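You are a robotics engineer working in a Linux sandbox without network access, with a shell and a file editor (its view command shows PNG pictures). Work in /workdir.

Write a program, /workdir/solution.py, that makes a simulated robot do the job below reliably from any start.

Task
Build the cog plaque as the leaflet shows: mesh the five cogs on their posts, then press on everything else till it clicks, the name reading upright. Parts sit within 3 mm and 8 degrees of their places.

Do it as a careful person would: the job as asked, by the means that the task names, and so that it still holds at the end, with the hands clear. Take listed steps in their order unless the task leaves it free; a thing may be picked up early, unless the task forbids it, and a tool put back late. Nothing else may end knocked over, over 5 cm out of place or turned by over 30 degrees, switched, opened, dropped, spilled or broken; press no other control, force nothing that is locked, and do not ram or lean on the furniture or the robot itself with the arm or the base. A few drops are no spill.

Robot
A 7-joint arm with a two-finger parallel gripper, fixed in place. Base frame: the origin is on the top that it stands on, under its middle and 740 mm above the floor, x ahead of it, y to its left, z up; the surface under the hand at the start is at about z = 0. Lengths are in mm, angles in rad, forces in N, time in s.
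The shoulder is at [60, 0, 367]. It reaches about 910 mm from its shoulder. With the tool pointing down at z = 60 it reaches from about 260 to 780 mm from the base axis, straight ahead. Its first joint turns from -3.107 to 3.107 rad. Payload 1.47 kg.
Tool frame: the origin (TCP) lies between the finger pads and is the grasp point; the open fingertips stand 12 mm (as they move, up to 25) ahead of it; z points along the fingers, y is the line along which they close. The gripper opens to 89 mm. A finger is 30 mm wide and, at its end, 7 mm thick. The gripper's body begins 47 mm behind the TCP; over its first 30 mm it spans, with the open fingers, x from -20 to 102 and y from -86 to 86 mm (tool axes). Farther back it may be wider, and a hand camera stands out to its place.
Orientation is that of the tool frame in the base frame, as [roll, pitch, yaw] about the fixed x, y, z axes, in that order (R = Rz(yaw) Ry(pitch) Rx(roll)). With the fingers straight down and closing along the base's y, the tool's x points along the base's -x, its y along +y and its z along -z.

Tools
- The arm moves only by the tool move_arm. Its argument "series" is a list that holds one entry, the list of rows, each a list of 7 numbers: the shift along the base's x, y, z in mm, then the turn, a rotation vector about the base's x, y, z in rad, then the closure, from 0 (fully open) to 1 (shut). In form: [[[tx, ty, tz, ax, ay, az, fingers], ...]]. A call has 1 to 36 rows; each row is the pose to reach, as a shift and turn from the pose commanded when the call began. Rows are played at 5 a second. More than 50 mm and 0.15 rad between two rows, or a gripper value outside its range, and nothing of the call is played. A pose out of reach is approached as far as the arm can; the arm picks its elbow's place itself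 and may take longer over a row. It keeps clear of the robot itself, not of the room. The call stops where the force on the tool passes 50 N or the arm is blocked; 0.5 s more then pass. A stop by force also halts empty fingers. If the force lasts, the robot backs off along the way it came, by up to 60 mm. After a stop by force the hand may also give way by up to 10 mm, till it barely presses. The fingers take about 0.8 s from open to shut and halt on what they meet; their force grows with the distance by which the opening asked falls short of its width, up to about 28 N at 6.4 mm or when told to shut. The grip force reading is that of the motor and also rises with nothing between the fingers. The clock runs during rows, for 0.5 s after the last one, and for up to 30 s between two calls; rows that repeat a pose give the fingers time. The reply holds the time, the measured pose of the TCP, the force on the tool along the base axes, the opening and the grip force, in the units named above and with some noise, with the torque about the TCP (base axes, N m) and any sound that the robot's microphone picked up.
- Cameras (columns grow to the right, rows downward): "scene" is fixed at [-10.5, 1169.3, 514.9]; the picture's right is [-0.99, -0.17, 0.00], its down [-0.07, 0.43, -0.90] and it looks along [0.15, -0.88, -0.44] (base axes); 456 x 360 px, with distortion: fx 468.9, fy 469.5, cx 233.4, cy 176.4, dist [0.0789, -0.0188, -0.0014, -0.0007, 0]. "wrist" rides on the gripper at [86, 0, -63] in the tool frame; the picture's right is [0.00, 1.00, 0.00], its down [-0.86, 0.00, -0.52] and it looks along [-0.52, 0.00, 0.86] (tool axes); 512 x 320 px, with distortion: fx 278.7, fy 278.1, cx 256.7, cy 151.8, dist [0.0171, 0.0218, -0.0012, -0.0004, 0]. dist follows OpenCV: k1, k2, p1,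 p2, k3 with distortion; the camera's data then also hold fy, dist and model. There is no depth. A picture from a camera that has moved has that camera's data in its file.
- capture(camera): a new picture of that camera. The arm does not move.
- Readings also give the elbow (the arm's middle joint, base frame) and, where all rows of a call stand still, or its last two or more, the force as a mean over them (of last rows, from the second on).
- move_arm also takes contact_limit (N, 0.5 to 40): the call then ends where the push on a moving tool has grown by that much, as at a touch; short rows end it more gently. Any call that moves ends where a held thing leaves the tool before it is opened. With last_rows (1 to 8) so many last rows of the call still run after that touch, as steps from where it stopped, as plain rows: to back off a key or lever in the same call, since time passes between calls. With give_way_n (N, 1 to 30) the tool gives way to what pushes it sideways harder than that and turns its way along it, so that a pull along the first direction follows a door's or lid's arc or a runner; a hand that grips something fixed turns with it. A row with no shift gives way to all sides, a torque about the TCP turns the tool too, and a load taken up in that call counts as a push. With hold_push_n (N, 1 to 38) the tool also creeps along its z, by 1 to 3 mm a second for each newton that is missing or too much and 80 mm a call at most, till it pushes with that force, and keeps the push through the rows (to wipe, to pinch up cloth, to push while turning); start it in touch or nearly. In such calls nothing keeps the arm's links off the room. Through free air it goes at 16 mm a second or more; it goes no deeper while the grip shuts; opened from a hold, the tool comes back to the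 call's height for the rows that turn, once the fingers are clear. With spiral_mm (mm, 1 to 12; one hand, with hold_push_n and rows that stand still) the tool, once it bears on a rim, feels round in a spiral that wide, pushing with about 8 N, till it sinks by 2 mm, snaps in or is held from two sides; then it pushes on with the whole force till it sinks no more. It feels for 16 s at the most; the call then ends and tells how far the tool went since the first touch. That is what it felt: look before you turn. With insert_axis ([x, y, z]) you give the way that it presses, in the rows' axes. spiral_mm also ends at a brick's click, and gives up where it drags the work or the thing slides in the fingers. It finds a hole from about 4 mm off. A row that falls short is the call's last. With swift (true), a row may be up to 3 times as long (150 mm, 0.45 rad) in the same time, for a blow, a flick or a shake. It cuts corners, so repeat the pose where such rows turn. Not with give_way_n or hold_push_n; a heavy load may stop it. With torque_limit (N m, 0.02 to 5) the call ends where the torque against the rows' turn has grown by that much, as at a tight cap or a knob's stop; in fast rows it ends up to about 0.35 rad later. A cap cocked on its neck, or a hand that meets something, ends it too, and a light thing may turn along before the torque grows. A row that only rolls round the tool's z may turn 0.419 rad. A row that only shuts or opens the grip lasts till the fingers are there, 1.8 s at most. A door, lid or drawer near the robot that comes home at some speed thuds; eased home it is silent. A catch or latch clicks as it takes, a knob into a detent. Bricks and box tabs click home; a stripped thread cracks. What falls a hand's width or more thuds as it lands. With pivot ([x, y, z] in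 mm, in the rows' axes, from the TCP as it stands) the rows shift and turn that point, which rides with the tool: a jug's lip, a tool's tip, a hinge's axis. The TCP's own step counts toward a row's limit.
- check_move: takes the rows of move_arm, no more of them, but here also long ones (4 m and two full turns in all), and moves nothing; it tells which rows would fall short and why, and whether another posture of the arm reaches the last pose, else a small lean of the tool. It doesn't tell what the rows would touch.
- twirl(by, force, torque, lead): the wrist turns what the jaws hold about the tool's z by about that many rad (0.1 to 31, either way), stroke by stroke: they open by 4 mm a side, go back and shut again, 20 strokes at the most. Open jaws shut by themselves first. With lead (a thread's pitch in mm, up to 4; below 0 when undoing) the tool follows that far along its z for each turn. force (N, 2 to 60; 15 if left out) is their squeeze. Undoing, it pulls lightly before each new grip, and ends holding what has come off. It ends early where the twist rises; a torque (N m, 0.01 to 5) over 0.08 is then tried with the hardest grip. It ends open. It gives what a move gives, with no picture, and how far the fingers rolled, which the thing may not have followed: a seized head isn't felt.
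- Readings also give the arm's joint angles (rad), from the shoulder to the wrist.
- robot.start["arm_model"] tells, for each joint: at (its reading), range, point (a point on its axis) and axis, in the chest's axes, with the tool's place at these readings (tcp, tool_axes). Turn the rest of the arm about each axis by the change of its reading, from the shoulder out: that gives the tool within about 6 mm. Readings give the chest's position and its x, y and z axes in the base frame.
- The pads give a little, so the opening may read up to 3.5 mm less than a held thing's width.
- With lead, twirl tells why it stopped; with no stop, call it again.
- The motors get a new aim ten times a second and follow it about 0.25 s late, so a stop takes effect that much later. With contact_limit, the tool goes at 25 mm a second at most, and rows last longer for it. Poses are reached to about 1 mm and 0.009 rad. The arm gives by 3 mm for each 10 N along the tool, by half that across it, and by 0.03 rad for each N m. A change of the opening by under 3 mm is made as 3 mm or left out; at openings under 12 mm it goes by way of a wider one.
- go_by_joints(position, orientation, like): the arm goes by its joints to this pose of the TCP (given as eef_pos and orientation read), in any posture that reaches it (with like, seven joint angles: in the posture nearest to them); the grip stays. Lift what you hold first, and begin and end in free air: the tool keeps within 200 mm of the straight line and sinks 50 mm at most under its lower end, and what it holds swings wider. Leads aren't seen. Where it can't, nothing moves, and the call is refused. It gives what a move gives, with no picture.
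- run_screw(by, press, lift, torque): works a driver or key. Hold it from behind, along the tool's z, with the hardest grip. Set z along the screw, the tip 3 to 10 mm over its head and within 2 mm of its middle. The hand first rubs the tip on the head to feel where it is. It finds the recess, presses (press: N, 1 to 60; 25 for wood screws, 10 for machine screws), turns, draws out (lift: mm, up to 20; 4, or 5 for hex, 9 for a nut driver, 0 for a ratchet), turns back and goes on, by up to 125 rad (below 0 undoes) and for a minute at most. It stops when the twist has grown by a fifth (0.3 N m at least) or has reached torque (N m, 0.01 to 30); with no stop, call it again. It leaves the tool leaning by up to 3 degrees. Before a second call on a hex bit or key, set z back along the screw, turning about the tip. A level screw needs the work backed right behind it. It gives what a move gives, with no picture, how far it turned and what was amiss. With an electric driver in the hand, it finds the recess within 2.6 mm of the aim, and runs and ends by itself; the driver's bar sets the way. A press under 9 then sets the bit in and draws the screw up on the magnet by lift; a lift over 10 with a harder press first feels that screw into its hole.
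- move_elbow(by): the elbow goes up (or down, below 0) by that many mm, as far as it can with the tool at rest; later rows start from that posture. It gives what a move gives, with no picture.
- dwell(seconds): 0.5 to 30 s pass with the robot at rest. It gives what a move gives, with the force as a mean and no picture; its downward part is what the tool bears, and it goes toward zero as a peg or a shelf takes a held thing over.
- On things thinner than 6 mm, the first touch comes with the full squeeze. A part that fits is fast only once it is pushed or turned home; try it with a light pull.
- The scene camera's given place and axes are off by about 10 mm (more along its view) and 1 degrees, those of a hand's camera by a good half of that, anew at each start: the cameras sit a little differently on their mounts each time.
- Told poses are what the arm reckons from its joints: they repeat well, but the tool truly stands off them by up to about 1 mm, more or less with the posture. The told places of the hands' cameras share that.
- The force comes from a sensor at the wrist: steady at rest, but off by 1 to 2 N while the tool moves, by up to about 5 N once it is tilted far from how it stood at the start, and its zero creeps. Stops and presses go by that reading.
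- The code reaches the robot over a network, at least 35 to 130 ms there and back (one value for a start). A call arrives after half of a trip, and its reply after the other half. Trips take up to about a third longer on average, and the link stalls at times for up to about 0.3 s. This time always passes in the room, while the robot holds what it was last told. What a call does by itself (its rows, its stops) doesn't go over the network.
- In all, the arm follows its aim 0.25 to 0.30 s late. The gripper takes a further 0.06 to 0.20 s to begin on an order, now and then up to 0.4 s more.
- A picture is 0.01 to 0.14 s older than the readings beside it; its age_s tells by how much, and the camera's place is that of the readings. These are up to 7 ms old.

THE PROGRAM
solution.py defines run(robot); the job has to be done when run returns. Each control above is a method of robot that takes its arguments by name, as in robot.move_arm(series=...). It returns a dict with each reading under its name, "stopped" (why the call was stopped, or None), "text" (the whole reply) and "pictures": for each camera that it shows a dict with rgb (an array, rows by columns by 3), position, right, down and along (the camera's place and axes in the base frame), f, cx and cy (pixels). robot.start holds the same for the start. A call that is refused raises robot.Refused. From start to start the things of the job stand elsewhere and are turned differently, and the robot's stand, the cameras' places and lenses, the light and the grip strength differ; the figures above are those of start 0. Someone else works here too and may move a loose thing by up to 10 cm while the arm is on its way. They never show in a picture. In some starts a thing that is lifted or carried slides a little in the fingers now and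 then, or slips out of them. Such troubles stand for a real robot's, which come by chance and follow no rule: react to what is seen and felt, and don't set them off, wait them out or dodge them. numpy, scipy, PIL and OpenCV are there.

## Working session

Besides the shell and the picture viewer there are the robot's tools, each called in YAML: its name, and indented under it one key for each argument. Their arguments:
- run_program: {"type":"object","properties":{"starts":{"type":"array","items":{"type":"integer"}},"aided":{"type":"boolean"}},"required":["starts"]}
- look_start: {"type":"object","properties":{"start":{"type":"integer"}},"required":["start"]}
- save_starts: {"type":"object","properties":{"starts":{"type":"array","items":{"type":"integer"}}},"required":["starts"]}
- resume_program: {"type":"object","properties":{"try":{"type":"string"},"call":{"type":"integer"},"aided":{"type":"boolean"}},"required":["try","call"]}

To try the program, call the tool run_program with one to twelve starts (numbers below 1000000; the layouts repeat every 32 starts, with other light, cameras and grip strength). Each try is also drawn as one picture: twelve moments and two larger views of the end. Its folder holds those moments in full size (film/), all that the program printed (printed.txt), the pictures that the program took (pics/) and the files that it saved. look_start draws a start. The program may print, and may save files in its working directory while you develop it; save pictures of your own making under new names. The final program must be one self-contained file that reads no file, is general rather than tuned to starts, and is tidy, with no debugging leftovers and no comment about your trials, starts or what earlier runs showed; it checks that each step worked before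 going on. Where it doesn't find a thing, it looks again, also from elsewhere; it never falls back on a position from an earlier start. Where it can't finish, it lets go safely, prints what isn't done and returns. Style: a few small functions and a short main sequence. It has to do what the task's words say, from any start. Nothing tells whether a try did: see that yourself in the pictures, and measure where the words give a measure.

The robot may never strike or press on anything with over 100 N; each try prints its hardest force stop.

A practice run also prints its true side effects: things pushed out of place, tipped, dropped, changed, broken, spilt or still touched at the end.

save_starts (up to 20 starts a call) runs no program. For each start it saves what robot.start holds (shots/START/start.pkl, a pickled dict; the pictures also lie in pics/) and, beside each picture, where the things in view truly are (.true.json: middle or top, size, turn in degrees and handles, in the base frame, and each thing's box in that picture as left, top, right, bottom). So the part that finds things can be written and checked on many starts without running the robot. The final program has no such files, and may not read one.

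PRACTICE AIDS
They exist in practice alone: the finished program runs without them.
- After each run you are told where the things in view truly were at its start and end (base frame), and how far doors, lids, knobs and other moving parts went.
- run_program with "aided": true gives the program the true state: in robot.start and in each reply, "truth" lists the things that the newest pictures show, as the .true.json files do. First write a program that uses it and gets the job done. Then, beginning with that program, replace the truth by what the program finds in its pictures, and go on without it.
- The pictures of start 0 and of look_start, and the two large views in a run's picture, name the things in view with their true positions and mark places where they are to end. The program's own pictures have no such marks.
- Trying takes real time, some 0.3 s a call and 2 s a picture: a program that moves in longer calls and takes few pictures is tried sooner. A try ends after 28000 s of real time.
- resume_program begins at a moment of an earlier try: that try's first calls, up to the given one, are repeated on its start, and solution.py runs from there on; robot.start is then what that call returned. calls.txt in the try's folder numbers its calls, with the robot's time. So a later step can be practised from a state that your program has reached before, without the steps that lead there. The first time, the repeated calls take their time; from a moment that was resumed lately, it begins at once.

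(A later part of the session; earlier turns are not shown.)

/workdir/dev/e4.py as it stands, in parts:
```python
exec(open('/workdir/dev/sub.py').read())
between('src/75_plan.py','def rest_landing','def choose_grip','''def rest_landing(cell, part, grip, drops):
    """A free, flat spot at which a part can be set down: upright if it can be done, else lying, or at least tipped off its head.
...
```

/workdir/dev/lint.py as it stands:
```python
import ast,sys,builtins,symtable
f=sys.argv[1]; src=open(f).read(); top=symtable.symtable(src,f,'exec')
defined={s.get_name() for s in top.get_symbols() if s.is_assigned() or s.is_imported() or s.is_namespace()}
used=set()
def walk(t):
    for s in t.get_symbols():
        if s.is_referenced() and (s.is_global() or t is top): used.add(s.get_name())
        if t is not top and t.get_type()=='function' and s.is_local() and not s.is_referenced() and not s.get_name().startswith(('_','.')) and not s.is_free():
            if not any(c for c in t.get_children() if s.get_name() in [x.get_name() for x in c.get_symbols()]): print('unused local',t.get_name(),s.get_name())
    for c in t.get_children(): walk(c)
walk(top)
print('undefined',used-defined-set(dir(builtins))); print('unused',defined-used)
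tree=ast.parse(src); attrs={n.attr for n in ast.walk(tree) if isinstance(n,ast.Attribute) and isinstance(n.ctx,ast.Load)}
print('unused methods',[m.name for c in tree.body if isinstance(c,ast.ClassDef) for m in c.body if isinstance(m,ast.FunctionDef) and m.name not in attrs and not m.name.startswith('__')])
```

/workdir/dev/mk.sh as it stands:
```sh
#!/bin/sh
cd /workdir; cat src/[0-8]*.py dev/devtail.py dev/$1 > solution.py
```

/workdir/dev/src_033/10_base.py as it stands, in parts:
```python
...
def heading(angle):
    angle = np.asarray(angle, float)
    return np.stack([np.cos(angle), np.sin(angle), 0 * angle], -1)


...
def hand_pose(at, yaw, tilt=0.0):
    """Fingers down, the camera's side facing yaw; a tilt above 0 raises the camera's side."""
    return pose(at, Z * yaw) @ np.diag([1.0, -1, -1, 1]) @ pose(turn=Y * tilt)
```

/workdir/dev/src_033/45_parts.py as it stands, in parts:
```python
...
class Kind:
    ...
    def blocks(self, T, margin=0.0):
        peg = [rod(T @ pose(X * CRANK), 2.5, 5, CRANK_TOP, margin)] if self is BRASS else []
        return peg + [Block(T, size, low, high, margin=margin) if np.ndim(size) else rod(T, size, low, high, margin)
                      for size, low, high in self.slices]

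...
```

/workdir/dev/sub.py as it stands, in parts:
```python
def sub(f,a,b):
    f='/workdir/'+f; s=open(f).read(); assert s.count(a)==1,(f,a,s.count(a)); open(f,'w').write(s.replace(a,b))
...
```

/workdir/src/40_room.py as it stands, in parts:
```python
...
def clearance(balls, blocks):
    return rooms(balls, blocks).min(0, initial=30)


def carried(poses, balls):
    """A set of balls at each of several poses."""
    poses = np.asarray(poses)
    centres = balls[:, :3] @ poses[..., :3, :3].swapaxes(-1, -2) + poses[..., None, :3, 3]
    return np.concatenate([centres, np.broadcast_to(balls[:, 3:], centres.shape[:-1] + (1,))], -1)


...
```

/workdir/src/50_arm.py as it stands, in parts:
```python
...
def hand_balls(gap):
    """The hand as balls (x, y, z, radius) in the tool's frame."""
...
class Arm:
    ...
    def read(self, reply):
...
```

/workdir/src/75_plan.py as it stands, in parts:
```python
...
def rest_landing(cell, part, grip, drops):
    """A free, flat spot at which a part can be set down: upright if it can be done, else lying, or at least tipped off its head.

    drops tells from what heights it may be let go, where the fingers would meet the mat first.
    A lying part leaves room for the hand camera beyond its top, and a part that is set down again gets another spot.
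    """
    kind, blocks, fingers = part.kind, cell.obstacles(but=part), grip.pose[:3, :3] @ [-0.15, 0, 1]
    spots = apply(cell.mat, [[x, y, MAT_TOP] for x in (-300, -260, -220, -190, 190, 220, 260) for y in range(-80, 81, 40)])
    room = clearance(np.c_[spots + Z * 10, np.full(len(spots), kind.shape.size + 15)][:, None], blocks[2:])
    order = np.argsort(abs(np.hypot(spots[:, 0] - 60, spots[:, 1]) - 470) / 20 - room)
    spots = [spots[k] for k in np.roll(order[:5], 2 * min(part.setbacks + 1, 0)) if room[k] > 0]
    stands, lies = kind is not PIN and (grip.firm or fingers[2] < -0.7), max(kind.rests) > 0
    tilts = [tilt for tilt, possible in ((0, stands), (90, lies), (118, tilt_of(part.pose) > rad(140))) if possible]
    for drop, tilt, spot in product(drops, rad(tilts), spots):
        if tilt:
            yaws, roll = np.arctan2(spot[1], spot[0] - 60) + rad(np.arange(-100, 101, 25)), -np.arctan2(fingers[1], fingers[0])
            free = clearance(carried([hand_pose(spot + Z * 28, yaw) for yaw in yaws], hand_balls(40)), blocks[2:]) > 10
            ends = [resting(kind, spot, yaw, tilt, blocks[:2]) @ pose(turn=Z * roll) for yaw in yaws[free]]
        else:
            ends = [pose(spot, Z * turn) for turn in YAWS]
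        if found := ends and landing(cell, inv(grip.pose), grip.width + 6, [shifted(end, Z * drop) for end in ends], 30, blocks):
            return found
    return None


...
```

```bash
cd /workdir; cat > dev/e5.py <<'E'
exec(open('/workdir/dev/sub.py').read())
sub('src/75_plan.py','''            free = clearance(carried([hand_pose(spot + Z * 28, yaw) for yaw in yaws], hand_balls(40)), blocks[2:]) > 10
''','''            regrips = [hand_pose(spot + Z * 26 + heading(yaw) * 15, yaw, -0.12) for yaw in yaws]
            free = clearance(carried(regrips, hand_balls(27)), blocks[2:]) > 6
''')
sub('src/75_plan.py','A lying part leaves room for the hand camera beyond its top, and','A lying part gets room for the next grip, and')
E
python3 dev/e5.py; python3 dev/k4.py; grep -A14 "== crank knob" runs/034_start152/log.txt | grep -v "bore\|bedded\|examine\|^crank" | cut -c1-170 | sed -n 7,40p
```

```text
88 86
029_start84 119 crank knob (-67.5, 8.5) ['[-220.  -80.]90', '[-260.  -80.]0', 'ok']
034_start132 121 crank knob (-67.5, 8.5) ['[-220.  -80.]90', '[-260.  -80.]0', 'ok']
== crank knob (-67.5, 8.5) 1140.6
at [596.5 315.   23.9] tilt 0 yaw -8.1 key [  45.  -234.3] [-26.2   0.   36.9] 13 25 direct err [-0.5 -1.  -0.1] tilt 0/0
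last look 133 0.81 [ 0.6 -0.6 -0.1] err [ 0.1 -1.6 -0.1] tilt 0/0
short -0.2 shut t 1187.3 [590.7 317.6  50.7] F [-3.   1.8  0.2] gap 12.9 27.3 
in hand 134 [18] [-2.   0.1  0. ] [ 0.1 -0.2 -0.1] err [-0.3  1.   0.6] tilt 0/1
!! Trying again: the crank knob does not sit well in the fingers.
refused [ 0.1  0.4 -0.   2.1 -0.2  0.5  1.3] [-0.3  0.1  0.   2.9 -0.  -0.7  0. ]
in hand 135 [33] [-2.5  0.4  0.1] [ 0.  -2.9  0.1] err [-1.3 -0.5 -0.3] tilt 3/1
set down 2.9 t 1208.0 [ 392.  -107.6   53.7] F [-3.   1.7  0.1] gap 12.9 28.2 ["out of reach, approached as far as the arm can: row 7 (row 7: the arm would meet the robot
== crank knob (-67.5, 8.5) 1210.7
at [ 399.7 -109.8   24. ] tilt 0 yaw -5.3 key [  45.  -234.3] [-26.2   0.   36.9] 13 25 direct err [-0.3  0.2  0. ] tilt 0/0
last look 143 0.78 [-0.  -0.4 -0. ] err [-0.4 -0.2 -0. ] tilt 0/0
short -0.2 shut t 1256.8 [ 401.7 -103.    50.4] F [-1.9  0.1  0.9] gap 12.9 27.9 
in hand 144 [33] [-2.  -0.1  0.1] [ 0.  -1.7 -0.2] err [ 0.3  0.4 -0.5] tilt 2/1
marks [0.3 0.6 0.7 0.6 0.6 0.6 0.7]
engage beside 1.7 above -1.3 [ 0.5  1.6 -8.3 -0.1  0.6 -0.3] t 1269.9 [539.8 134.2  73.7] F [-1.3 -0.6  4.6] gap 12.9 28.2 ['the tool went since the first touch: [0.6, 0.
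shows 147 rose cap 1.27
shows 147 rose cap 1.12
shows 147 rose cap 1.14
```

```bash
cd /workdir; grep -B9 "does not find its place" runs/034_start133/log.txt | cut -c1-230; grep -A7 "^at \[ 53" runs/034_start152/log.txt runs/034_start184/log.txt | cut -c1-200
```

```text
at [198.6 595.3  24. ] tilt 0 yaw -20.7 key [  45.  -234.3] [-26.2  -0.   36.9] 13 25 direct err [ 0.6 -0.7 -0. ] tilt 0/0
last look 149 0.81 [-0.4  0.7 -0. ] err [ 0.2  0.  -0. ] tilt 0/0
short -0.1 shut t 1315.9 [204.2 591.3  50.4] F [-0.7 -0.2 -0.4] gap 12.8 28.1 
in hand 150 [87] [-1.   1.8  0. ] [-0.1 -1.5 -0.1] err [ 2.5  0.8 -0.1] tilt 1/2
marks [0.4 0.2]
engage beside 6.4 above -2.4 [ 1.  -6.3 -9.4  0.3  0.3  1.4] t 1341.3 [286.9 405.1  72.7] F [-0.7 -0.5  4.3] gap 12.8 27.3 ['the tool went since the first touch: [-4.0, -5.4, -1.4]']
in hand 151 [35] [-1.6  1.3 -0. ] [-0.1  0.2 -0. ] err [ 1.8 -2.6 -1.4] tilt 2/16
marks [0.3 0.5]
engage beside 7.1 above -3.0 [ -1.6  -6.9 -10.   -0.2   0.3  -3.6] t 1364.8 [284.2 408.8  72.3] F [ 0.2 -1.   4.3] gap 12.8 27.8 ['the tool went since the first touch: [-6.8, -3.1, -1.6]']
!! Trying again: the crank knob does not find its place.
runs/034_start152/log.txt:at [ 535.5 -166.8    7.5] tilt 91 yaw -101.1 key [225.  -9.   0.] [-1.3 -9.2 20.4] 22 34 loose err [-0.5  0.2 -0.5] tilt 91/91
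runs/034_start152/log.txt-last look 92 0.54 [-0.3  0.4 -0.1] err [-0.5  0.6 -0.6] tilt 91/91
runs/034_start152/log.txt-short -0.8 shut t 822.0 [ 526.6 -175.    26.8] F [-0.7  0.4  1.4] gap 16.4 28.2 
runs/034_start152/log.txt-set down -1.6 t 833.1 [572.2 303.9  33.2] F [-0.6  0.1  0.8] gap 16.0 27.5 ["stopped in row 11: the force on the tool changed by as much as was asked; the commanded pose now 
runs/034_start152/log.txt-== pearl pin (116, 70) 835.9
runs/034_start152/log.txt-examine 93 [48 43 36] tilt 90
runs/034_start152/log.txt-bedded [(0.29, 90), (0.41, 91), (0.25, 121)]
runs/034_start152/log.txt-at [572.2 299.6  13.4] tilt 91 yaw 34.5 key [  84.  -124.7] [-24.7  -0.   22.5] 15 27 direct err [ 0.2 -1.4  0.4] tilt 91/91
--
runs/034_start184/log.txt:at [ 536.1 -166.6    7.6] tilt 91 yaw -89.3 key [225.  -9.   0.] [-1.3 -9.1 20.4] 21 33 loose err [ 0.1  0.4 -0.4] tilt 91/91
runs/034_start184/log.txt-last look 86 0.51 [-0.8 -0.1 -0.1] err [-0.6  0.3 -0.5] tilt 91/91
runs/034_start184/log.txt-short -0.2 shut t 706.2 [ 526.1 -174.8   27.6] F [-0.4  0.4  0.7] gap 16.8 27.9 
runs/034_start184/log.txt-set down -1.2 t 720.2 [572.3 304.   34.4] F [-0.7  0.4  1.7] gap 16.8 27.1 ["stopped in row 10: the force on the tool changed by as much as was asked; the commanded pose now 
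runs/034_start184/log.txt-== pearl pin (-116, 70) 722.6
runs/034_start184/log.txt-examine 87 [47 44 40] tilt 90
runs/034_start184/log.txt-bedded [(0.31, 90), (0.43, 91), (0.27, 121)]
runs/034_start184/log.txt-at [575.5 297.8  13.5] tilt 91 yaw 39.1 key [  84.  -124.9] [-24.7   0.   22. ] 15 27 direct err [ 0.5 -1.2  0.5] tilt 91/91
```

```bash
cd /workdir; sh dev/mk.sh none.py; python3 -m py_compile solution.py; rm -rf dev/src_035; cp -r src dev/src_035
```

```text
(no output)
```

run_program:
  starts: [194,185,134,135,136,137,138,139,140,141,142,143]
  aided: true

```text
start 194: the program ran to its end; ended at 1148 s after 702 calls; force stops 0; side effects: none; picture: runs/035_start194/film.png
truly, at the start (base frame, mm): brass cog middle [637.0, -354.0, 15.0], turned 88.0 degrees; steel cog middle [819.0, -286.0, 12.0], turned 68.0 degrees; copper cog middle [792.0, -388.0, 15.0], turned -79.0 degrees; teal cog middle [615.0, -257.0, 15.0], turned -111.0 degrees; iron cog middle [757.0, -158.0, 15.0], turned 49.0 degrees; pink rose cap middle [561.0, -77.0, 9.0], turned -132.0 degrees; pink rose cap middle [343.0, -395.0, 15.0], turned -24.0 degrees; pink rose cap middle [500.0, -157.0, 15.0], turned 163.0 degrees; pink rose cap middle [122.0, -388.0, 15.0], turned -159.0 degrees; pink rose cap middle [458.0, -156.0, 15.0], turned -11.0 degrees; pearl pin middle [141.0, -339.0, 13.0], turned 35.0 degrees; pearl pin middle [104.0, -465.0, 8.0], turned 45.0 degrees; pearl pin middle [158.0, -293.0, 13.0], turned -69.0 degrees; clock dial middle [204.0, -281.0, 11.0], turned 72.0 degrees; name plate middle [378.0, -133.0, 9.0], turned -104.0 degrees; cog project board middle [425.0, -279.0, 9.0], turned 180.0 degrees
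truly, at the end (base frame, mm): brass cog middle [492.0, -287.0, 33.0], turned -179.0 degrees; steel cog middle [449.0, -311.0, 33.0], turned 70.0 degrees; copper cog middle [418.0, -283.0, 33.0], turned -100.0 degrees; teal cog middle [382.0, -310.0, 33.0], turned -126.0 degrees; iron cog middle [347.0, -288.0, 33.0], turned -92.0 degrees; pink rose cap middle [348.0, -288.0, 51.0], turned -128.0 degrees; pink rose cap middle [449.0, -311.0, 51.0], turned 58.0 degrees; pink rose cap middle [382.0, -309.0, 51.0], turned 63.0 degrees; pink rose cap middle [491.0, -286.0, 51.0], turned -10.0 degrees; pink rose cap middle [419.0, -283.0, 51.0], turned -16.0 degrees; pearl pin middle [541.0, -349.0, 24.0], turned 37.0 degrees; pearl pin middle [309.0, -209.0, 23.0], turned 47.0 degrees; pearl pin middle [309.0, -349.0, 23.0], turned 169.0 degrees; pearl pin middle [541.0, -209.0, 23.0], turned 68.0 degrees; crank knob middle [468.0, -287.0, 48.0], turned 87.0 degrees; clock dial middle [361.0, -227.0, 25.0], turned -179.0 degrees
All parts are fitted.

start 185: the program ran to its end; ended at 1139 s after 748 calls; force stops 0; side effects: none; picture: runs/035_start185/film.png
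truly, at the start (base frame, mm): brass cog middle [349.0, 475.0, 15.0], turned -90.0 degrees; steel cog middle [284.0, 570.0, 15.0], turned 179.0 degrees; copper cog middle [341.0, 641.0, 15.0], turned 0.0 degrees; teal cog middle [262.0, 496.0, 15.0], turned -108.0 degrees; iron cog middle [180.0, 650.0, 15.0], turned -36.0 degrees; pink rose cap middle [134.0, 526.0, 9.0], turned 177.0 degrees; pink rose cap middle [407.0, 189.0, 15.0], turned 9.0 degrees; pink rose cap middle [88.0, 490.0, 9.0], turned 158.0 degrees; pink rose cap middle [370.0, -91.0, 16.0], turned 70.0 degrees; pink rose cap middle [152.0, 474.0, 15.0], turned -97.0 degrees; pearl pin middle [340.0, -22.0, 13.0], turned -82.0 degrees; pearl pin middle [249.0, -70.0, 21.0], turned -90.0 degrees; pearl pin middle [407.0, 4.0, 13.0], turned 94.0 degrees; pearl pin middle [282.0, -40.0, 13.0], turned 29.0 degrees; clock dial middle [315.0, 60.0, 11.0], turned -144.0 degrees; name plate middle [219.0, 75.0, 11.0], turned -90.0 degrees
truly, at the end (base frame, mm): brass cog middle [287.0, 342.0, 33.0], turned -90.0 degrees; steel cog middle [311.0, 299.0, 33.0], turned -158.0 degrees; copper cog middle [284.0, 269.0, 33.0], turned -54.0 degrees; teal cog middle [310.0, 233.0, 33.0], turned 173.0 degrees; iron cog middle [288.0, 198.0, 33.0], turned -23.0 degrees; pink rose cap middle [287.0, 341.0, 51.0], turned -155.0 degrees; pink rose cap middle [311.0, 300.0, 51.0], turned 52.0 degrees; pink rose cap middle [309.0, 233.0, 51.0], turned 135.0 degrees; pink rose cap middle [288.0, 198.0, 51.0], turned -163.0 degrees; pink rose cap middle [284.0, 269.0, 51.0], turned -69.0 degrees; pearl pin middle [209.0, 159.0, 23.0], turned -33.0 degrees; pearl pin middle [209.0, 391.0, 23.0], turned 55.0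 degrees; pearl pin middle [349.0, 159.0, 23.0], turned -166.0 degrees; pearl pin middle [349.0, 391.0, 23.0], turned 119.0 degrees; crank knob middle [287.0, 319.0, 48.0], turned 132.0 degrees; clock dial middle [227.0, 211.0, 25.0], turned -89.0 degrees
Trying again: the brass cog is no longer where it was seen.
All parts are fitted.

start 134: the program ran to its end; ended at 1226 s after 777 calls; force stops 0; side effects: none; picture: runs/035_start134/film.png
truly, at the start (base frame, mm): brass cog middle [349.0, 475.0, 15.0], turned -90.0 degrees; steel cog middle [263.0, 530.0, 15.0], turned -108.0 degrees; copper cog middle [349.0, 621.0, 15.0], turned -141.0 degrees; teal cog middle [257.0, 465.0, 15.0], turned -21.0 degrees; iron cog middle [151.0, 636.0, 15.0], turned -146.0 degrees; pink rose cap middle [112.0, 395.0, 9.0], turned 59.0 degrees; pink rose cap middle [348.0, 105.0, 15.0], turned -53.0 degrees; pink rose cap middle [90.0, 440.0, 9.0], turned 11.0 degrees; pink rose cap middle [361.0, -9.0, 15.0], turned 176.0 degrees; pink rose cap middle [168.0, 495.0, 15.0], turned -26.0 degrees; pearl pin middle [422.0, -52.0, 7.0], turned 14.0 degrees; pearl pin middle [318.0, -139.0, 7.0], turned 171.0 degrees; pearl pin middle [275.0, 16.0, 13.0], turned -137.0 degrees; pearl pin middle [255.0, -22.0, 13.0], turned -128.0 degrees; crank knob middle [318.0, -5.0, 12.0], turned 135.0 degrees; clock dial middle [285.0, 82.0, 11.0], turned 109.0 degrees
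truly, at the end (base frame, mm): brass cog middle [285.0, 341.0, 33.0], turned -88.0 degrees; steel cog middle [310.0, 299.0, 33.0], turned -47.0 degrees; copper cog middle [282.0, 268.0, 33.0], turned -101.0 degrees; teal cog middle [309.0, 232.0, 33.0], turned 90.0 degrees; iron cog middle [287.0, 197.0, 33.0], turned -125.0 degrees; pink rose cap middle [287.0, 198.0, 51.0], turned -31.0 degrees; pink rose cap middle [310.0, 299.0, 51.0], turned -32.0 degrees; pink rose cap middle [282.0, 269.0, 51.0], turned 21.0 degrees; pink rose cap middle [309.0, 233.0, 51.0], turned -81.0 degrees; pink rose cap middle [285.0, 342.0, 51.0], turned 24.0 degrees; pearl pin middle [208.0, 158.0, 23.0], turned -129.0 degrees; pearl pin middle [207.0, 390.0, 23.0], turned 23.0 degrees; pearl pin middle [348.0, 159.0, 23.0], turned -84.0 degrees; pearl pin middle [347.0, 391.0, 23.0], turned 179.0 degrees; crank knob middle [286.0, 318.0, 48.0], turned 115.0 degrees; clock dial middle [226.0, 210.0, 25.0], turned -89.0 degrees
Trying again: the crank knob is no longer where it was seen.
All parts are fitted.

start 135: the program ran to its end; ended at 1243 s after 793 calls; force stops 0; side effects: none; picture: runs/035_start135/film.png
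truly, at the start (base frame, mm): brass cog middle [625.0, -349.0, 15.0], turned -180.0 degrees; steel cog middle [772.0, -265.0, 15.0], turned 93.0 degrees; copper cog middle [801.0, -347.0, 15.0], turned 105.0 degrees; teal cog middle [634.0, -249.0, 15.0], turned -85.0 degrees; iron cog middle [783.0, -192.0, 15.0], turned -4.0 degrees; pink rose cap middle [683.0, -183.0, 15.0], turned -34.0 degrees; pink rose cap middle [323.0, -393.0, 15.0], turned 6.0 degrees; pink rose cap middle [535.0, -60.0, 9.0], turned 157.0 degrees; pink rose cap middle [168.0, -305.0, 15.0], turned -85.0 degrees; pink rose cap middle [338.0, -99.0, 9.0], turned 35.0 degrees; pearl pin middle [122.0, -377.0, 13.0], turned 143.0 degrees; pearl pin middle [84.0, -422.0, 7.0], turned -12.0 degrees; pearl pin middle [192.0, -401.0, 13.0], turned 59.0 degrees; clock dial middle [227.0, -325.0, 11.0], turned -115.0 degrees; name plate middle [161.0, -216.0, 11.0], turned -96.0 degrees; slate plaque middle [425.0, -279.0, 27.0], turned -180.0 degrees
truly, at the end (base frame, mm): brass cog middle [491.0, -287.0, 33.0], turned 179.0 degrees; steel cog middle [448.0, -311.0, 33.0], turned 1.0 degrees; copper cog middle [417.0, -284.0, 33.0], turned -53.0 degrees; teal cog middle [382.0, -309.0, 33.0], turned -53.0 degrees; iron cog middle [346.0, -288.0, 33.0], turned -143.0 degrees; pink rose cap middle [490.0, -286.0, 51.0], turned 38.0 degrees; pink rose cap middle [382.0, -309.0, 51.0], turned -36.0 degrees; pink rose cap middle [347.0, -288.0, 51.0], turned -173.0 degrees; pink rose cap middle [449.0, -311.0, 51.0], turned -23.0 degrees; pink rose cap middle [417.0, -283.0, 51.0], turned 56.0 degrees; pearl pin middle [308.0, -209.0, 23.0], turned -178.0 degrees; pearl pin middle [308.0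, -349.0, 23.0], turned -133.0 degrees; pearl pin middle [540.0, -209.0, 24.0], turned 121.0 degrees; pearl pin middle [540.0, -349.0, 23.0], turned 37.0 degrees; crank knob middle [467.0, -286.0, 48.0], turned 60.0 degrees; clock dial middle [360.0, -227.0, 25.0], turned -180.0 degrees
Trying again: the pearl pin does not stand in its place.
All parts are fitted.

start 136: the program ran to its end; ended at 1505 s after 937 calls; force stops 0; side effects: none; picture: runs/035_start136/film.png
truly, at the start (base frame, mm): brass cog middle [625.0, -349.0, 15.0], turned -180.0 degrees; steel cog middle [804.0, -304.0, 15.0], turned -43.0 degrees; copper cog middle [745.0, -415.0, 14.0], turned 155.0 degrees; teal cog middle [631.0, -254.0, 15.0], turned 105.0 degrees; iron cog middle [818.0, -220.0, 13.0], turned 77.0 degrees; pink rose cap middle [533.0, -94.0, 9.0], turned -129.0 degrees; pink rose cap middle [430.0, -392.0, 15.0], turned 177.0 degrees; pink rose cap middle [602.0, -26.0, 9.0], turned -121.0 degrees; pink rose cap middle [177.0, -407.0, 15.0], turned -83.0 degrees; pink rose cap middle [650.0, -140.0, 12.0], turned -5.0 degrees; pearl pin middle [52.0, -419.0, 7.0], turned 16.0 degrees; pearl pin middle [4.0, -255.0, 8.0], turned 28.0 degrees; pearl pin middle [26.0, -380.0, 7.0], turned -155.0 degrees; pearl pin middle [26.0, -350.0, 8.0], turned -114.0 degrees; crank knob middle [55.0, -219.0, 12.0], turned 74.0 degrees; clock dial middle [213.0, -294.0, 11.0], turned -137.0 degrees
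truly, at the end (base frame, mm): brass cog middle [491.0, -286.0, 33.0], turned -179.0 degrees; steel cog middle [448.0, -310.0, 33.0], turned 148.0 degrees; copper cog middle [418.0, -283.0, 33.0], turned -15.0 degrees; teal cog middle [382.0, -309.0, 33.0], turned 110.0 degrees; iron cog middle [347.0, -287.0, 33.0], turned -106.0 degrees; pink rose cap middle [418.0, -283.0, 51.0], turned -174.0 degrees; pink rose cap middle [448.0, -311.0, 51.0], turned 130.0 degrees; pink rose cap middle [347.0, -288.0, 51.0], turned -131.0 degrees; pink rose cap middle [491.0, -286.0, 51.0], turned -133.0 degrees; pink rose cap middle [382.0, -310.0, 51.0], turned 172.0 degrees; pearl pin middle [308.0, -349.0, 23.0], turned -156.0 degrees; pearl pin middle [540.0, -347.0, 23.0], turned 2.0 degrees; pearl pin middle [308.0, -209.0, 23.0], turned 170.0 degrees; pearl pin middle [540.0, -208.0, 24.0], turned -131.0 degrees; crank knob middle [468.0, -286.0, 48.0], turned 41.0 degrees; clock dial middle [360.0, -226.0, 25.0], turned -179.0 degrees
Trying again: the steel cog does not sit well in the fingers.
Trying again: the move was stopped: the held thing left the tool; the commanded pose is now the measured one.
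Trying again: the rose cap is no longer where it was seen.
All parts are fitted.

start 137: the program ran to its end; ended at 1163 s after 747 calls; force stops 0; side effects: none; picture: runs/035_start137/film.png
truly, at the start (base frame, mm): brass cog middle [625.0, -349.0, 15.0], turned 180.0 degrees; steel cog middle [678.0, -270.0, 15.0], turned 116.0 degrees; copper cog middle [809.0, -177.0, 14.0], turned 87.0 degrees; teal cog middle [615.0, -257.0, 15.0], turned -111.0 degrees; iron cog middle [777.0, -264.0, 15.0], turned 126.0 degrees; pink rose cap middle [689.0, -213.0, 15.0], turned 177.0 degrees; pink rose cap middle [230.0, -371.0, 15.0], turned 126.0 degrees; pink rose cap middle [543.0, -67.0, 9.0], turned 9.0 degrees; pink rose cap middle [128.0, -306.0, 15.0], turned 95.0 degrees; pink rose cap middle [639.0, -41.0, 9.0], turned 97.0 degrees; pearl pin middle [109.0, -213.0, 13.0], turned 100.0 degrees; pearl pin middle [30.0, -265.0, 7.0], turned -88.0 degrees; pearl pin middle [182.0, -451.0, 7.0], turned -170.0 degrees; pearl pin middle [103.0, -383.0, 13.0], turned -91.0 degrees; crank knob middle [197.0, -433.0, 6.0], turned 85.0 degrees; clock dial middle [233.0, -314.0, 11.0], turned -152.0 degrees
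truly, at the end (base frame, mm): brass cog middle [491.0, -287.0, 33.0], turned -180.0 degrees; steel cog middle [448.0, -311.0, 33.0], turned 40.0 degrees; copper cog middle [418.0, -283.0, 33.0], turned -143.0 degrees; teal cog middle [382.0, -309.0, 33.0], turned -132.0 degrees; iron cog middle [347.0, -287.0, 33.0], turned -112.0 degrees; pink rose cap middle [448.0, -311.0, 51.0], turned 118.0 degrees; pink rose cap middle [491.0, -287.0, 51.0], turned -130.0 degrees; pink rose cap middle [418.0, -283.0, 51.0], turned -37.0 degrees; pink rose cap middle [382.0, -310.0, 51.0], turned 177.0 degrees; pink rose cap middle [347.0, -286.0, 51.0], turned 18.0 degrees; pearl pin middle [308.0, -348.0, 23.0], turned -151.0 degrees; pearl pin middle [540.0, -349.0, 23.0], turned 71.0 degrees; pearl pin middle [541.0, -209.0, 23.0], turned 57.0 degrees; pearl pin middle [309.0, -208.0, 23.0], turned 168.0 degrees; crank knob middle [467.0, -287.0, 48.0], turned -80.0 degrees; clock dial middle [360.0, -226.0, 25.0], turned 180.0 degrees
All parts are fitted.

start 138: the program ran to its end; ended at 1085 s after 674 calls; force stops 0; side effects: none; picture: runs/035_start138/film.png
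truly, at the start (base frame, mm): brass cog middle [625.0, -349.0, 15.0], turned -180.0 degrees; steel cog middle [781.0, -280.0, 15.0], turned 120.0 degrees; copper cog middle [800.0, -350.0, 15.0], turned -82.0 degrees; teal cog middle [615.0, -257.0, 15.0], turned -111.0 degrees; iron cog middle [758.0, -189.0, 15.0], turned -100.0 degrees; pink rose cap middle [483.0, -101.0, 9.0], turned -65.0 degrees; pink rose cap middle [339.0, -403.0, 15.0], turned -143.0 degrees; pink rose cap middle [551.0, -39.0, 9.0], turned 113.0 degrees; pink rose cap middle [35.0, -422.0, 9.0], turned 156.0 degrees; pink rose cap middle [695.0, -213.0, 15.0], turned 52.0 degrees; pearl pin middle [192.0, -406.0, 13.0], turned 56.0 degrees; pearl pin middle [107.0, -350.0, 13.0], turned -19.0 degrees; pearl pin middle [55.0, -224.0, 13.0], turned 139.0 degrees; pearl pin middle [196.0, -277.0, 13.0], turned -164.0 degrees; crank knob middle [166.0, -335.0, 12.0], turned -99.0 degrees; clock dial middle [258.0, -357.0, 11.0], turned 19.0 degrees
truly, at the end (base frame, mm): brass cog middle [491.0, -287.0, 33.0], turned -179.0 degrees; steel cog middle [448.0, -311.0, 33.0], turned 115.0 degrees; copper cog middle [417.0, -283.0, 33.0], turned 109.0 degrees; teal cog middle [382.0, -309.0, 33.0], turned 144.0 degrees; iron cog middle [347.0, -287.0, 33.0], turned -38.0 degrees; pink rose cap middle [491.0, -287.0, 51.0], turned -76.0 degrees; pink rose cap middle [449.0, -311.0, 51.0], turned -117.0 degrees; pink rose cap middle [381.0, -309.0, 51.0], turned 90.0 degrees; pink rose cap middle [347.0, -287.0, 51.0], turned -125.0 degrees; pink rose cap middle [417.0, -283.0, 51.0], turned 95.0 degrees; pearl pin middle [539.0, -349.0, 23.0], turned 31.0 degrees; pearl pin middle [541.0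, -209.0, 23.0], turned 120.0 degrees; pearl pin middle [309.0, -207.0, 24.0], turned 87.0 degrees; pearl pin middle [307.0, -347.0, 23.0], turned -139.0 degrees; crank knob middle [467.0, -287.0, 48.0], turned 47.0 degrees; clock dial middle [361.0, -226.0, 25.0], turned 179.0 degrees
Trying again: the rose cap is no longer where it was seen.
All parts are fitted.

start 139: the program ran to its end; ended at 1274 s after 799 calls; force stops 0; side effects: none; picture: runs/035_start139/film.png
truly, at the start (base frame, mm): brass cog middle [349.0, 525.0, 15.0], turned -90.0 degrees; steel cog middle [415.0, 599.0, 13.0], turned 101.0 degrees; copper cog middle [330.0, 712.0, 13.0], turned -149.0 degrees; teal cog middle [257.0, 515.0, 15.0], turned -21.0 degrees; iron cog middle [194.0, 713.0, 13.0], turned -113.0 degrees; pink rose cap middle [101.0, 395.0, 9.0], turned 98.0 degrees; pink rose cap middle [398.0, 239.0, 15.0], turned 137.0 degrees; pink rose cap middle [171.0, 608.0, 15.0], turned 95.0 degrees; pink rose cap middle [285.0, 17.0, 15.0], turned -12.0 degrees; pink rose cap middle [28.0, 436.0, 9.0], turned 54.0 degrees; pearl pin middle [294.0, 62.0, 13.0], turned 178.0 degrees; pearl pin middle [388.0, 28.0, 13.0], turned 41.0 degrees; pearl pin middle [350.0, -53.0, 13.0], turned 31.0 degrees; crank knob middle [431.0, 53.0, 6.0], turned 89.0 degrees; clock dial middle [338.0, 142.0, 11.0], turned -70.0 degrees; name plate middle [227.0, 160.0, 11.0], turned 15.0 degrees
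truly, at the end (base frame, mm): brass cog middle [287.0, 393.0, 33.0], turned -90.0 degrees; steel cog middle [311.0, 350.0, 33.0], turned 64.0 degrees; copper cog middle [284.0, 319.0, 33.0], turned -18.0 degrees; teal cog middle [310.0, 283.0, 33.0], turned -87.0 degrees; iron cog middle [288.0, 249.0, 33.0], turned 16.0 degrees; pink rose cap middle [283.0, 320.0, 51.0], turned 55.0 degrees; pink rose cap middle [287.0, 392.0, 51.0], turned -95.0 degrees; pink rose cap middle [309.0, 283.0, 51.0], turned 106.0 degrees; pink rose cap middle [287.0, 248.0, 51.0], turned 124.0 degrees; pink rose cap middle [311.0, 350.0, 51.0], turned 24.0 degrees; pearl pin middle [209.0, 442.0, 23.0], turned -180.0 degrees; pearl pin middle [209.0, 210.0, 23.0], turned -78.0 degrees; pearl pin middle [349.0, 209.0, 23.0], turned -135.0 degrees; pearl pin middle [349.0, 441.0, 23.0], turned 162.0 degrees; crank knob middle [287.0, 369.0, 48.0], turned 84.0 degrees; clock dial middle [227.0, 262.0, 25.0], turned -91.0 degrees
Trying again: the crank knob is no longer where it was seen.
All parts are fitted.

start 140: the program ran to its end; ended at 1307 s after 830 calls; force stops 0; side effects: none; picture: runs/035_start140/film.png
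truly, at the start (base frame, mm): brass cog middle [689.0, 195.0, 15.0], turned -135.0 degrees; steel cog middle [723.0, 324.0, 15.0], turned -27.0 degrees; copper cog middle [767.0, 258.0, 15.0], turned -89.0 degrees; teal cog middle [610.0, 235.0, 15.0], turned 159.0 degrees; iron cog middle [683.0, 455.0, 15.0], turned 56.0 degrees; pink rose cap middle [646.0, 310.0, 15.0], turned -103.0 degrees; pink rose cap middle [530.0, -41.0, 15.0], turned 62.0 degrees; pink rose cap middle [446.0, 322.0, 9.0], turned 149.0 degrees; pink rose cap middle [386.0, -211.0, 9.0], turned 168.0 degrees; pink rose cap middle [538.0, 344.0, 9.0], turned 140.0 degrees; pearl pin middle [187.0, -114.0, 13.0], turned -83.0 degrees; pearl pin middle [301.0, -275.0, 7.0], turned -171.0 degrees; pearl pin middle [329.0, -152.0, 13.0], turned 128.0 degrees; pearl pin middle [347.0, -194.0, 13.0], turned -149.0 degrees; crank knob middle [236.0, -181.0, 10.0], turned -89.0 degrees; clock dial middle [361.0, -76.0, 11.0], turned 2.0 degrees
truly, at the end (base frame, mm): brass cog middle [550.0, 144.0, 33.0], turned -137.0 degrees; steel cog middle [537.0, 97.0, 33.0], turned -93.0 degrees; copper cog middle [496.0, 95.0, 33.0], turned 136.0 degrees; teal cog middle [488.0, 52.0, 33.0], turned -123.0 degrees; iron cog middle [448.0, 42.0, 33.0], turned -127.0 degrees; pink rose cap middle [449.0, 42.0, 51.0], turned -100.0 degrees; pink rose cap middle [495.0, 96.0, 51.0], turned 33.0 degrees; pink rose cap middle [488.0, 51.0, 51.0], turned 144.0 degrees; pink rose cap middle [537.0, 97.0, 51.0], turned -162.0 degrees; pink rose cap middle [549.0, 144.0, 51.0], turned 91.0 degrees; pearl pin middle [464.0, -28.0, 23.0], turned -59.0 degrees; pearl pin middle [629.0, 135.0, 23.0], turned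 -26.0 degrees; pearl pin middle [530.0, 234.0, 23.0], turned 125.0 degrees; pearl pin middle [365.0, 71.0, 23.0], turned 53.0 degrees; crank knob middle [532.0, 128.0, 48.0], turned 37.0 degrees; clock dial middle [415.0, 95.0, 25.0], turned -135.0 degrees
Trying again: the move was stopped: the held thing left the tool; the commanded pose is now the measured one.
Trying again: the rose cap does not sit well in the fingers.
All parts are fitted.

start 141: the program ran to its end; ended at 1129 s after 725 calls; force stops 0; side effects: none; picture: runs/035_start141/film.png
truly, at the start (base frame, mm): brass cog middle [689.0, 195.0, 15.0], turned -135.0 degrees; steel cog middle [752.0, 369.0, 15.0], turned -135.0 degrees; copper cog middle [851.0, 263.0, 13.0], turned -35.0 degrees; teal cog middle [617.0, 253.0, 15.0], turned -66.0 degrees; iron cog middle [688.0, 304.0, 15.0], turned -44.0 degrees; pink rose cap middle [474.0, 334.0, 9.0], turned -47.0 degrees; pink rose cap middle [483.0, -86.0, 15.0], turned -151.0 degrees; pink rose cap middle [407.0, 262.0, 9.0], turned 21.0 degrees; pink rose cap middle [358.0, -235.0, 12.0], turned 77.0 degrees; pink rose cap middle [481.0, 261.0, 15.0], turned 72.0 degrees; pearl pin middle [300.0, -139.0, 13.0], turned 23.0 degrees; pearl pin middle [438.0, -184.0, 9.0], turned 41.0 degrees; pearl pin middle [391.0, -129.0, 13.0], turned 66.0 degrees; pearl pin middle [341.0, -120.0, 13.0], turned 27.0 degrees; crank knob middle [264.0, -110.0, 12.0], turned -134.0 degrees; clock dial middle [411.0, -50.0, 11.0], turned 112.0 degrees
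truly, at the end (base frame, mm): brass cog middle [551.0, 145.0, 33.0], turned -135.0 degrees; steel cog middle [538.0, 97.0, 33.0], turned -100.0 degrees; copper cog middle [497.0, 95.0, 33.0], turned 14.0 degrees; teal cog middle [490.0, 51.0, 33.0], turned -101.0 degrees; iron cog middle [450.0, 42.0, 33.0], turned -120.0 degrees; pink rose cap middle [490.0, 52.0, 51.0], turned -46.0 degrees; pink rose cap middle [497.0, 96.0, 51.0], turned -45.0 degrees; pink rose cap middle [538.0, 98.0, 51.0], turned -17.0 degrees; pink rose cap middle [449.0, 42.0, 51.0], turned 159.0 degrees; pink rose cap middle [550.0, 144.0, 51.0], turned 118.0 degrees; pearl pin middle [465.0, -28.0, 23.0], turned 178.0 degrees; pearl pin middle [366.0, 71.0, 23.0], turned 148.0 degrees; pearl pin middle [531.0, 234.0, 23.0], turned 153.0 degrees; pearl pin middle [629.0, 135.0, 23.0], turned 117.0 degrees; crank knob middle [534.0, 128.0, 48.0], turned 131.0 degrees; clock dial middle [416.0, 95.0, 25.0], turned -134.0 degrees
All parts are fitted.

start 142: the program ran to its end; ended at 1313 s after 794 calls; force stops 0; side effects: none; picture: runs/035_start142/film.png
truly, at the start (base frame, mm): brass cog middle [349.0, 525.0, 15.0], turned -90.0 degrees; steel cog middle [285.0, 708.0, 14.0], turned -12.0 degrees; copper cog middle [369.0, 699.0, 15.0], turned 85.0 degrees; teal cog middle [264.0, 528.0, 15.0], turned -43.0 degrees; iron cog middle [174.0, 713.0, 13.0], turned -22.0 degrees; pink rose cap middle [118.0, 303.0, 9.0], turned 42.0 degrees; pink rose cap middle [395.0, 173.0, 15.0], turned 139.0 degrees; pink rose cap middle [136.0, 543.0, 9.0], turned -4.0 degrees; pink rose cap middle [418.0, -51.0, 13.0], turned 85.0 degrees; pink rose cap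 middle [41.0, 432.0, 9.0], turned 160.0 degrees; pearl pin middle [267.0, 40.0, 13.0], turned 90.0 degrees; pearl pin middle [327.0, -53.0, 13.0], turned -171.0 degrees; pearl pin middle [347.0, 43.0, 13.0], turned -69.0 degrees; pearl pin middle [278.0, -111.0, 8.0], turned -96.0 degrees; crank knob middle [430.0, 26.0, 6.0], turned -6.0 degrees; clock dial middle [277.0, 143.0, 11.0], turned 80.0 degrees
truly, at the end (base frame, mm): brass cog middle [287.0, 392.0, 33.0], turned -89.0 degrees; steel cog middle [312.0, 349.0, 33.0], turned -122.0 degrees; copper cog middle [284.0, 319.0, 33.0], turned -142.0 degrees; teal cog middle [310.0, 283.0, 33.0], turned -89.0 degrees; iron cog middle [288.0, 248.0, 33.0], turned 116.0 degrees; pink rose cap middle [287.0, 392.0, 51.0], turned 30.0 degrees; pink rose cap middle [284.0, 318.0, 51.0], turned 122.0 degrees; pink rose cap middle [312.0, 350.0, 51.0], turned -33.0 degrees; pink rose cap middle [288.0, 247.0, 51.0], turned 124.0 degrees; pink rose cap middle [310.0, 283.0, 51.0], turned 55.0 degrees; pearl pin middle [209.0, 441.0, 23.0], turned 167.0 degrees; pearl pin middle [210.0, 209.0, 23.0], turned -7.0 degrees; pearl pin middle [349.0, 441.0, 23.0], turned -176.0 degrees; pearl pin middle [350.0, 209.0, 23.0], turned -130.0 degrees; crank knob middle [288.0, 368.0, 48.0], turned -45.0 degrees; clock dial middle [227.0, 261.0, 25.0], turned -90.0 degrees
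Trying again: the steel cog is no longer where it was seen.
All parts are fitted.

start 143: the program ran to its end; ended at 1286 s after 800 calls; force stops 0; side effects: none; picture: runs/035_start143/film.png
truly, at the start (base frame, mm): brass cog middle [349.0, 525.0, 15.0], turned -90.0 degrees; steel cog middle [402.0, 628.0, 15.0], turned 78.0 degrees; copper cog middle [332.0, 683.0, 15.0], turned 12.0 degrees; teal cog middle [257.0, 515.0, 15.0], turned -21.0 degrees; iron cog middle [145.0, 667.0, 14.0], turned -16.0 degrees; pink rose cap middle [107.0, 288.0, 9.0], turned 129.0 degrees; pink rose cap middle [405.0, 321.0, 15.0], turned -106.0 degrees; pink rose cap middle [233.0, 602.0, 15.0], turned -72.0 degrees; pink rose cap middle [380.0, 95.0, 15.0], turned -90.0 degrees; pink rose cap middle [108.0, 391.0, 9.0], turned -138.0 degrees; pearl pin middle [297.0, 27.0, 13.0], turned 60.0 degrees; pearl pin middle [254.0, 15.0, 13.0], turned 14.0 degrees; pearl pin middle [435.0, 91.0, 7.0], turned 110.0 degrees; pearl pin middle [260.0, 47.0, 13.0], turned -21.0 degrees; crank knob middle [330.0, -81.0, 6.0], turned -19.0 degrees; clock dial middle [290.0, 113.0, 11.0], turned 47.0 degrees
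truly, at the end (base frame, mm): brass cog middle [287.0, 393.0, 33.0], turned -89.0 degrees; steel cog middle [311.0, 350.0, 33.0], turned 56.0 degrees; copper cog middle [283.0, 319.0, 33.0], turned 33.0 degrees; teal cog middle [309.0, 284.0, 33.0], turned -101.0 degrees; iron cog middle [286.0, 249.0, 33.0], turned 27.0 degrees; pink rose cap middle [310.0, 350.0, 51.0], turned 120.0 degrees; pink rose cap middle [309.0, 283.0, 51.0], turned -158.0 degrees; pink rose cap middle [283.0, 320.0, 51.0], turned -46.0 degrees; pink rose cap middle [286.0, 249.0, 51.0], turned -25.0 degrees; pink rose cap middle [287.0, 392.0, 51.0], turned 160.0 degrees; pearl pin middle [207.0, 211.0, 23.0], turned -99.0 degrees; pearl pin middle [350.0, 441.0, 23.0], turned -165.0 degrees; pearl pin middle [210.0, 443.0, 23.0], turned -34.0 degrees; pearl pin middle [347.0, 209.0, 23.0], turned -94.0 degrees; crank knob middle [287.0, 369.0, 48.0], turned -167.0 degrees; clock dial middle [225.0, 263.0, 25.0], turned -90.0 degrees
Trying again: the pearl pin cannot be brought to its place as it is held.
All parts are fitted.
```

```bash
cd /workdir && cat dev/final.sh && sh dev/final.sh && wc solution.py && ls
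```

```text
#!/bin/sh
cd /workdir; cat src/[0-8]*.py | grep -vE '^\s*(log\(|say\(|final_look\()' | python3 -c "
import sys,re
s=sys.stdin.read()
s=re.sub(r'\n+(# -{20,})',r'\n\n\n\1',s); s=re.sub(r'\n{4,}','\n\n\n',s)
open('solution.py','w').write(s.rstrip()+'\n')"
python3 -m py_compile solution.py; python3 dev/lint.py solution.py | grep -v "unused local"; wc solution.py
undefined set()
unused {'run'}
unused methods []
 1811 11957 90730 solution.py
 1811 11957 90730 solution.py
__pycache__
dev
pics
runs
shots
solution.py
src
start0
t1.py
t2.py
t3.py
```

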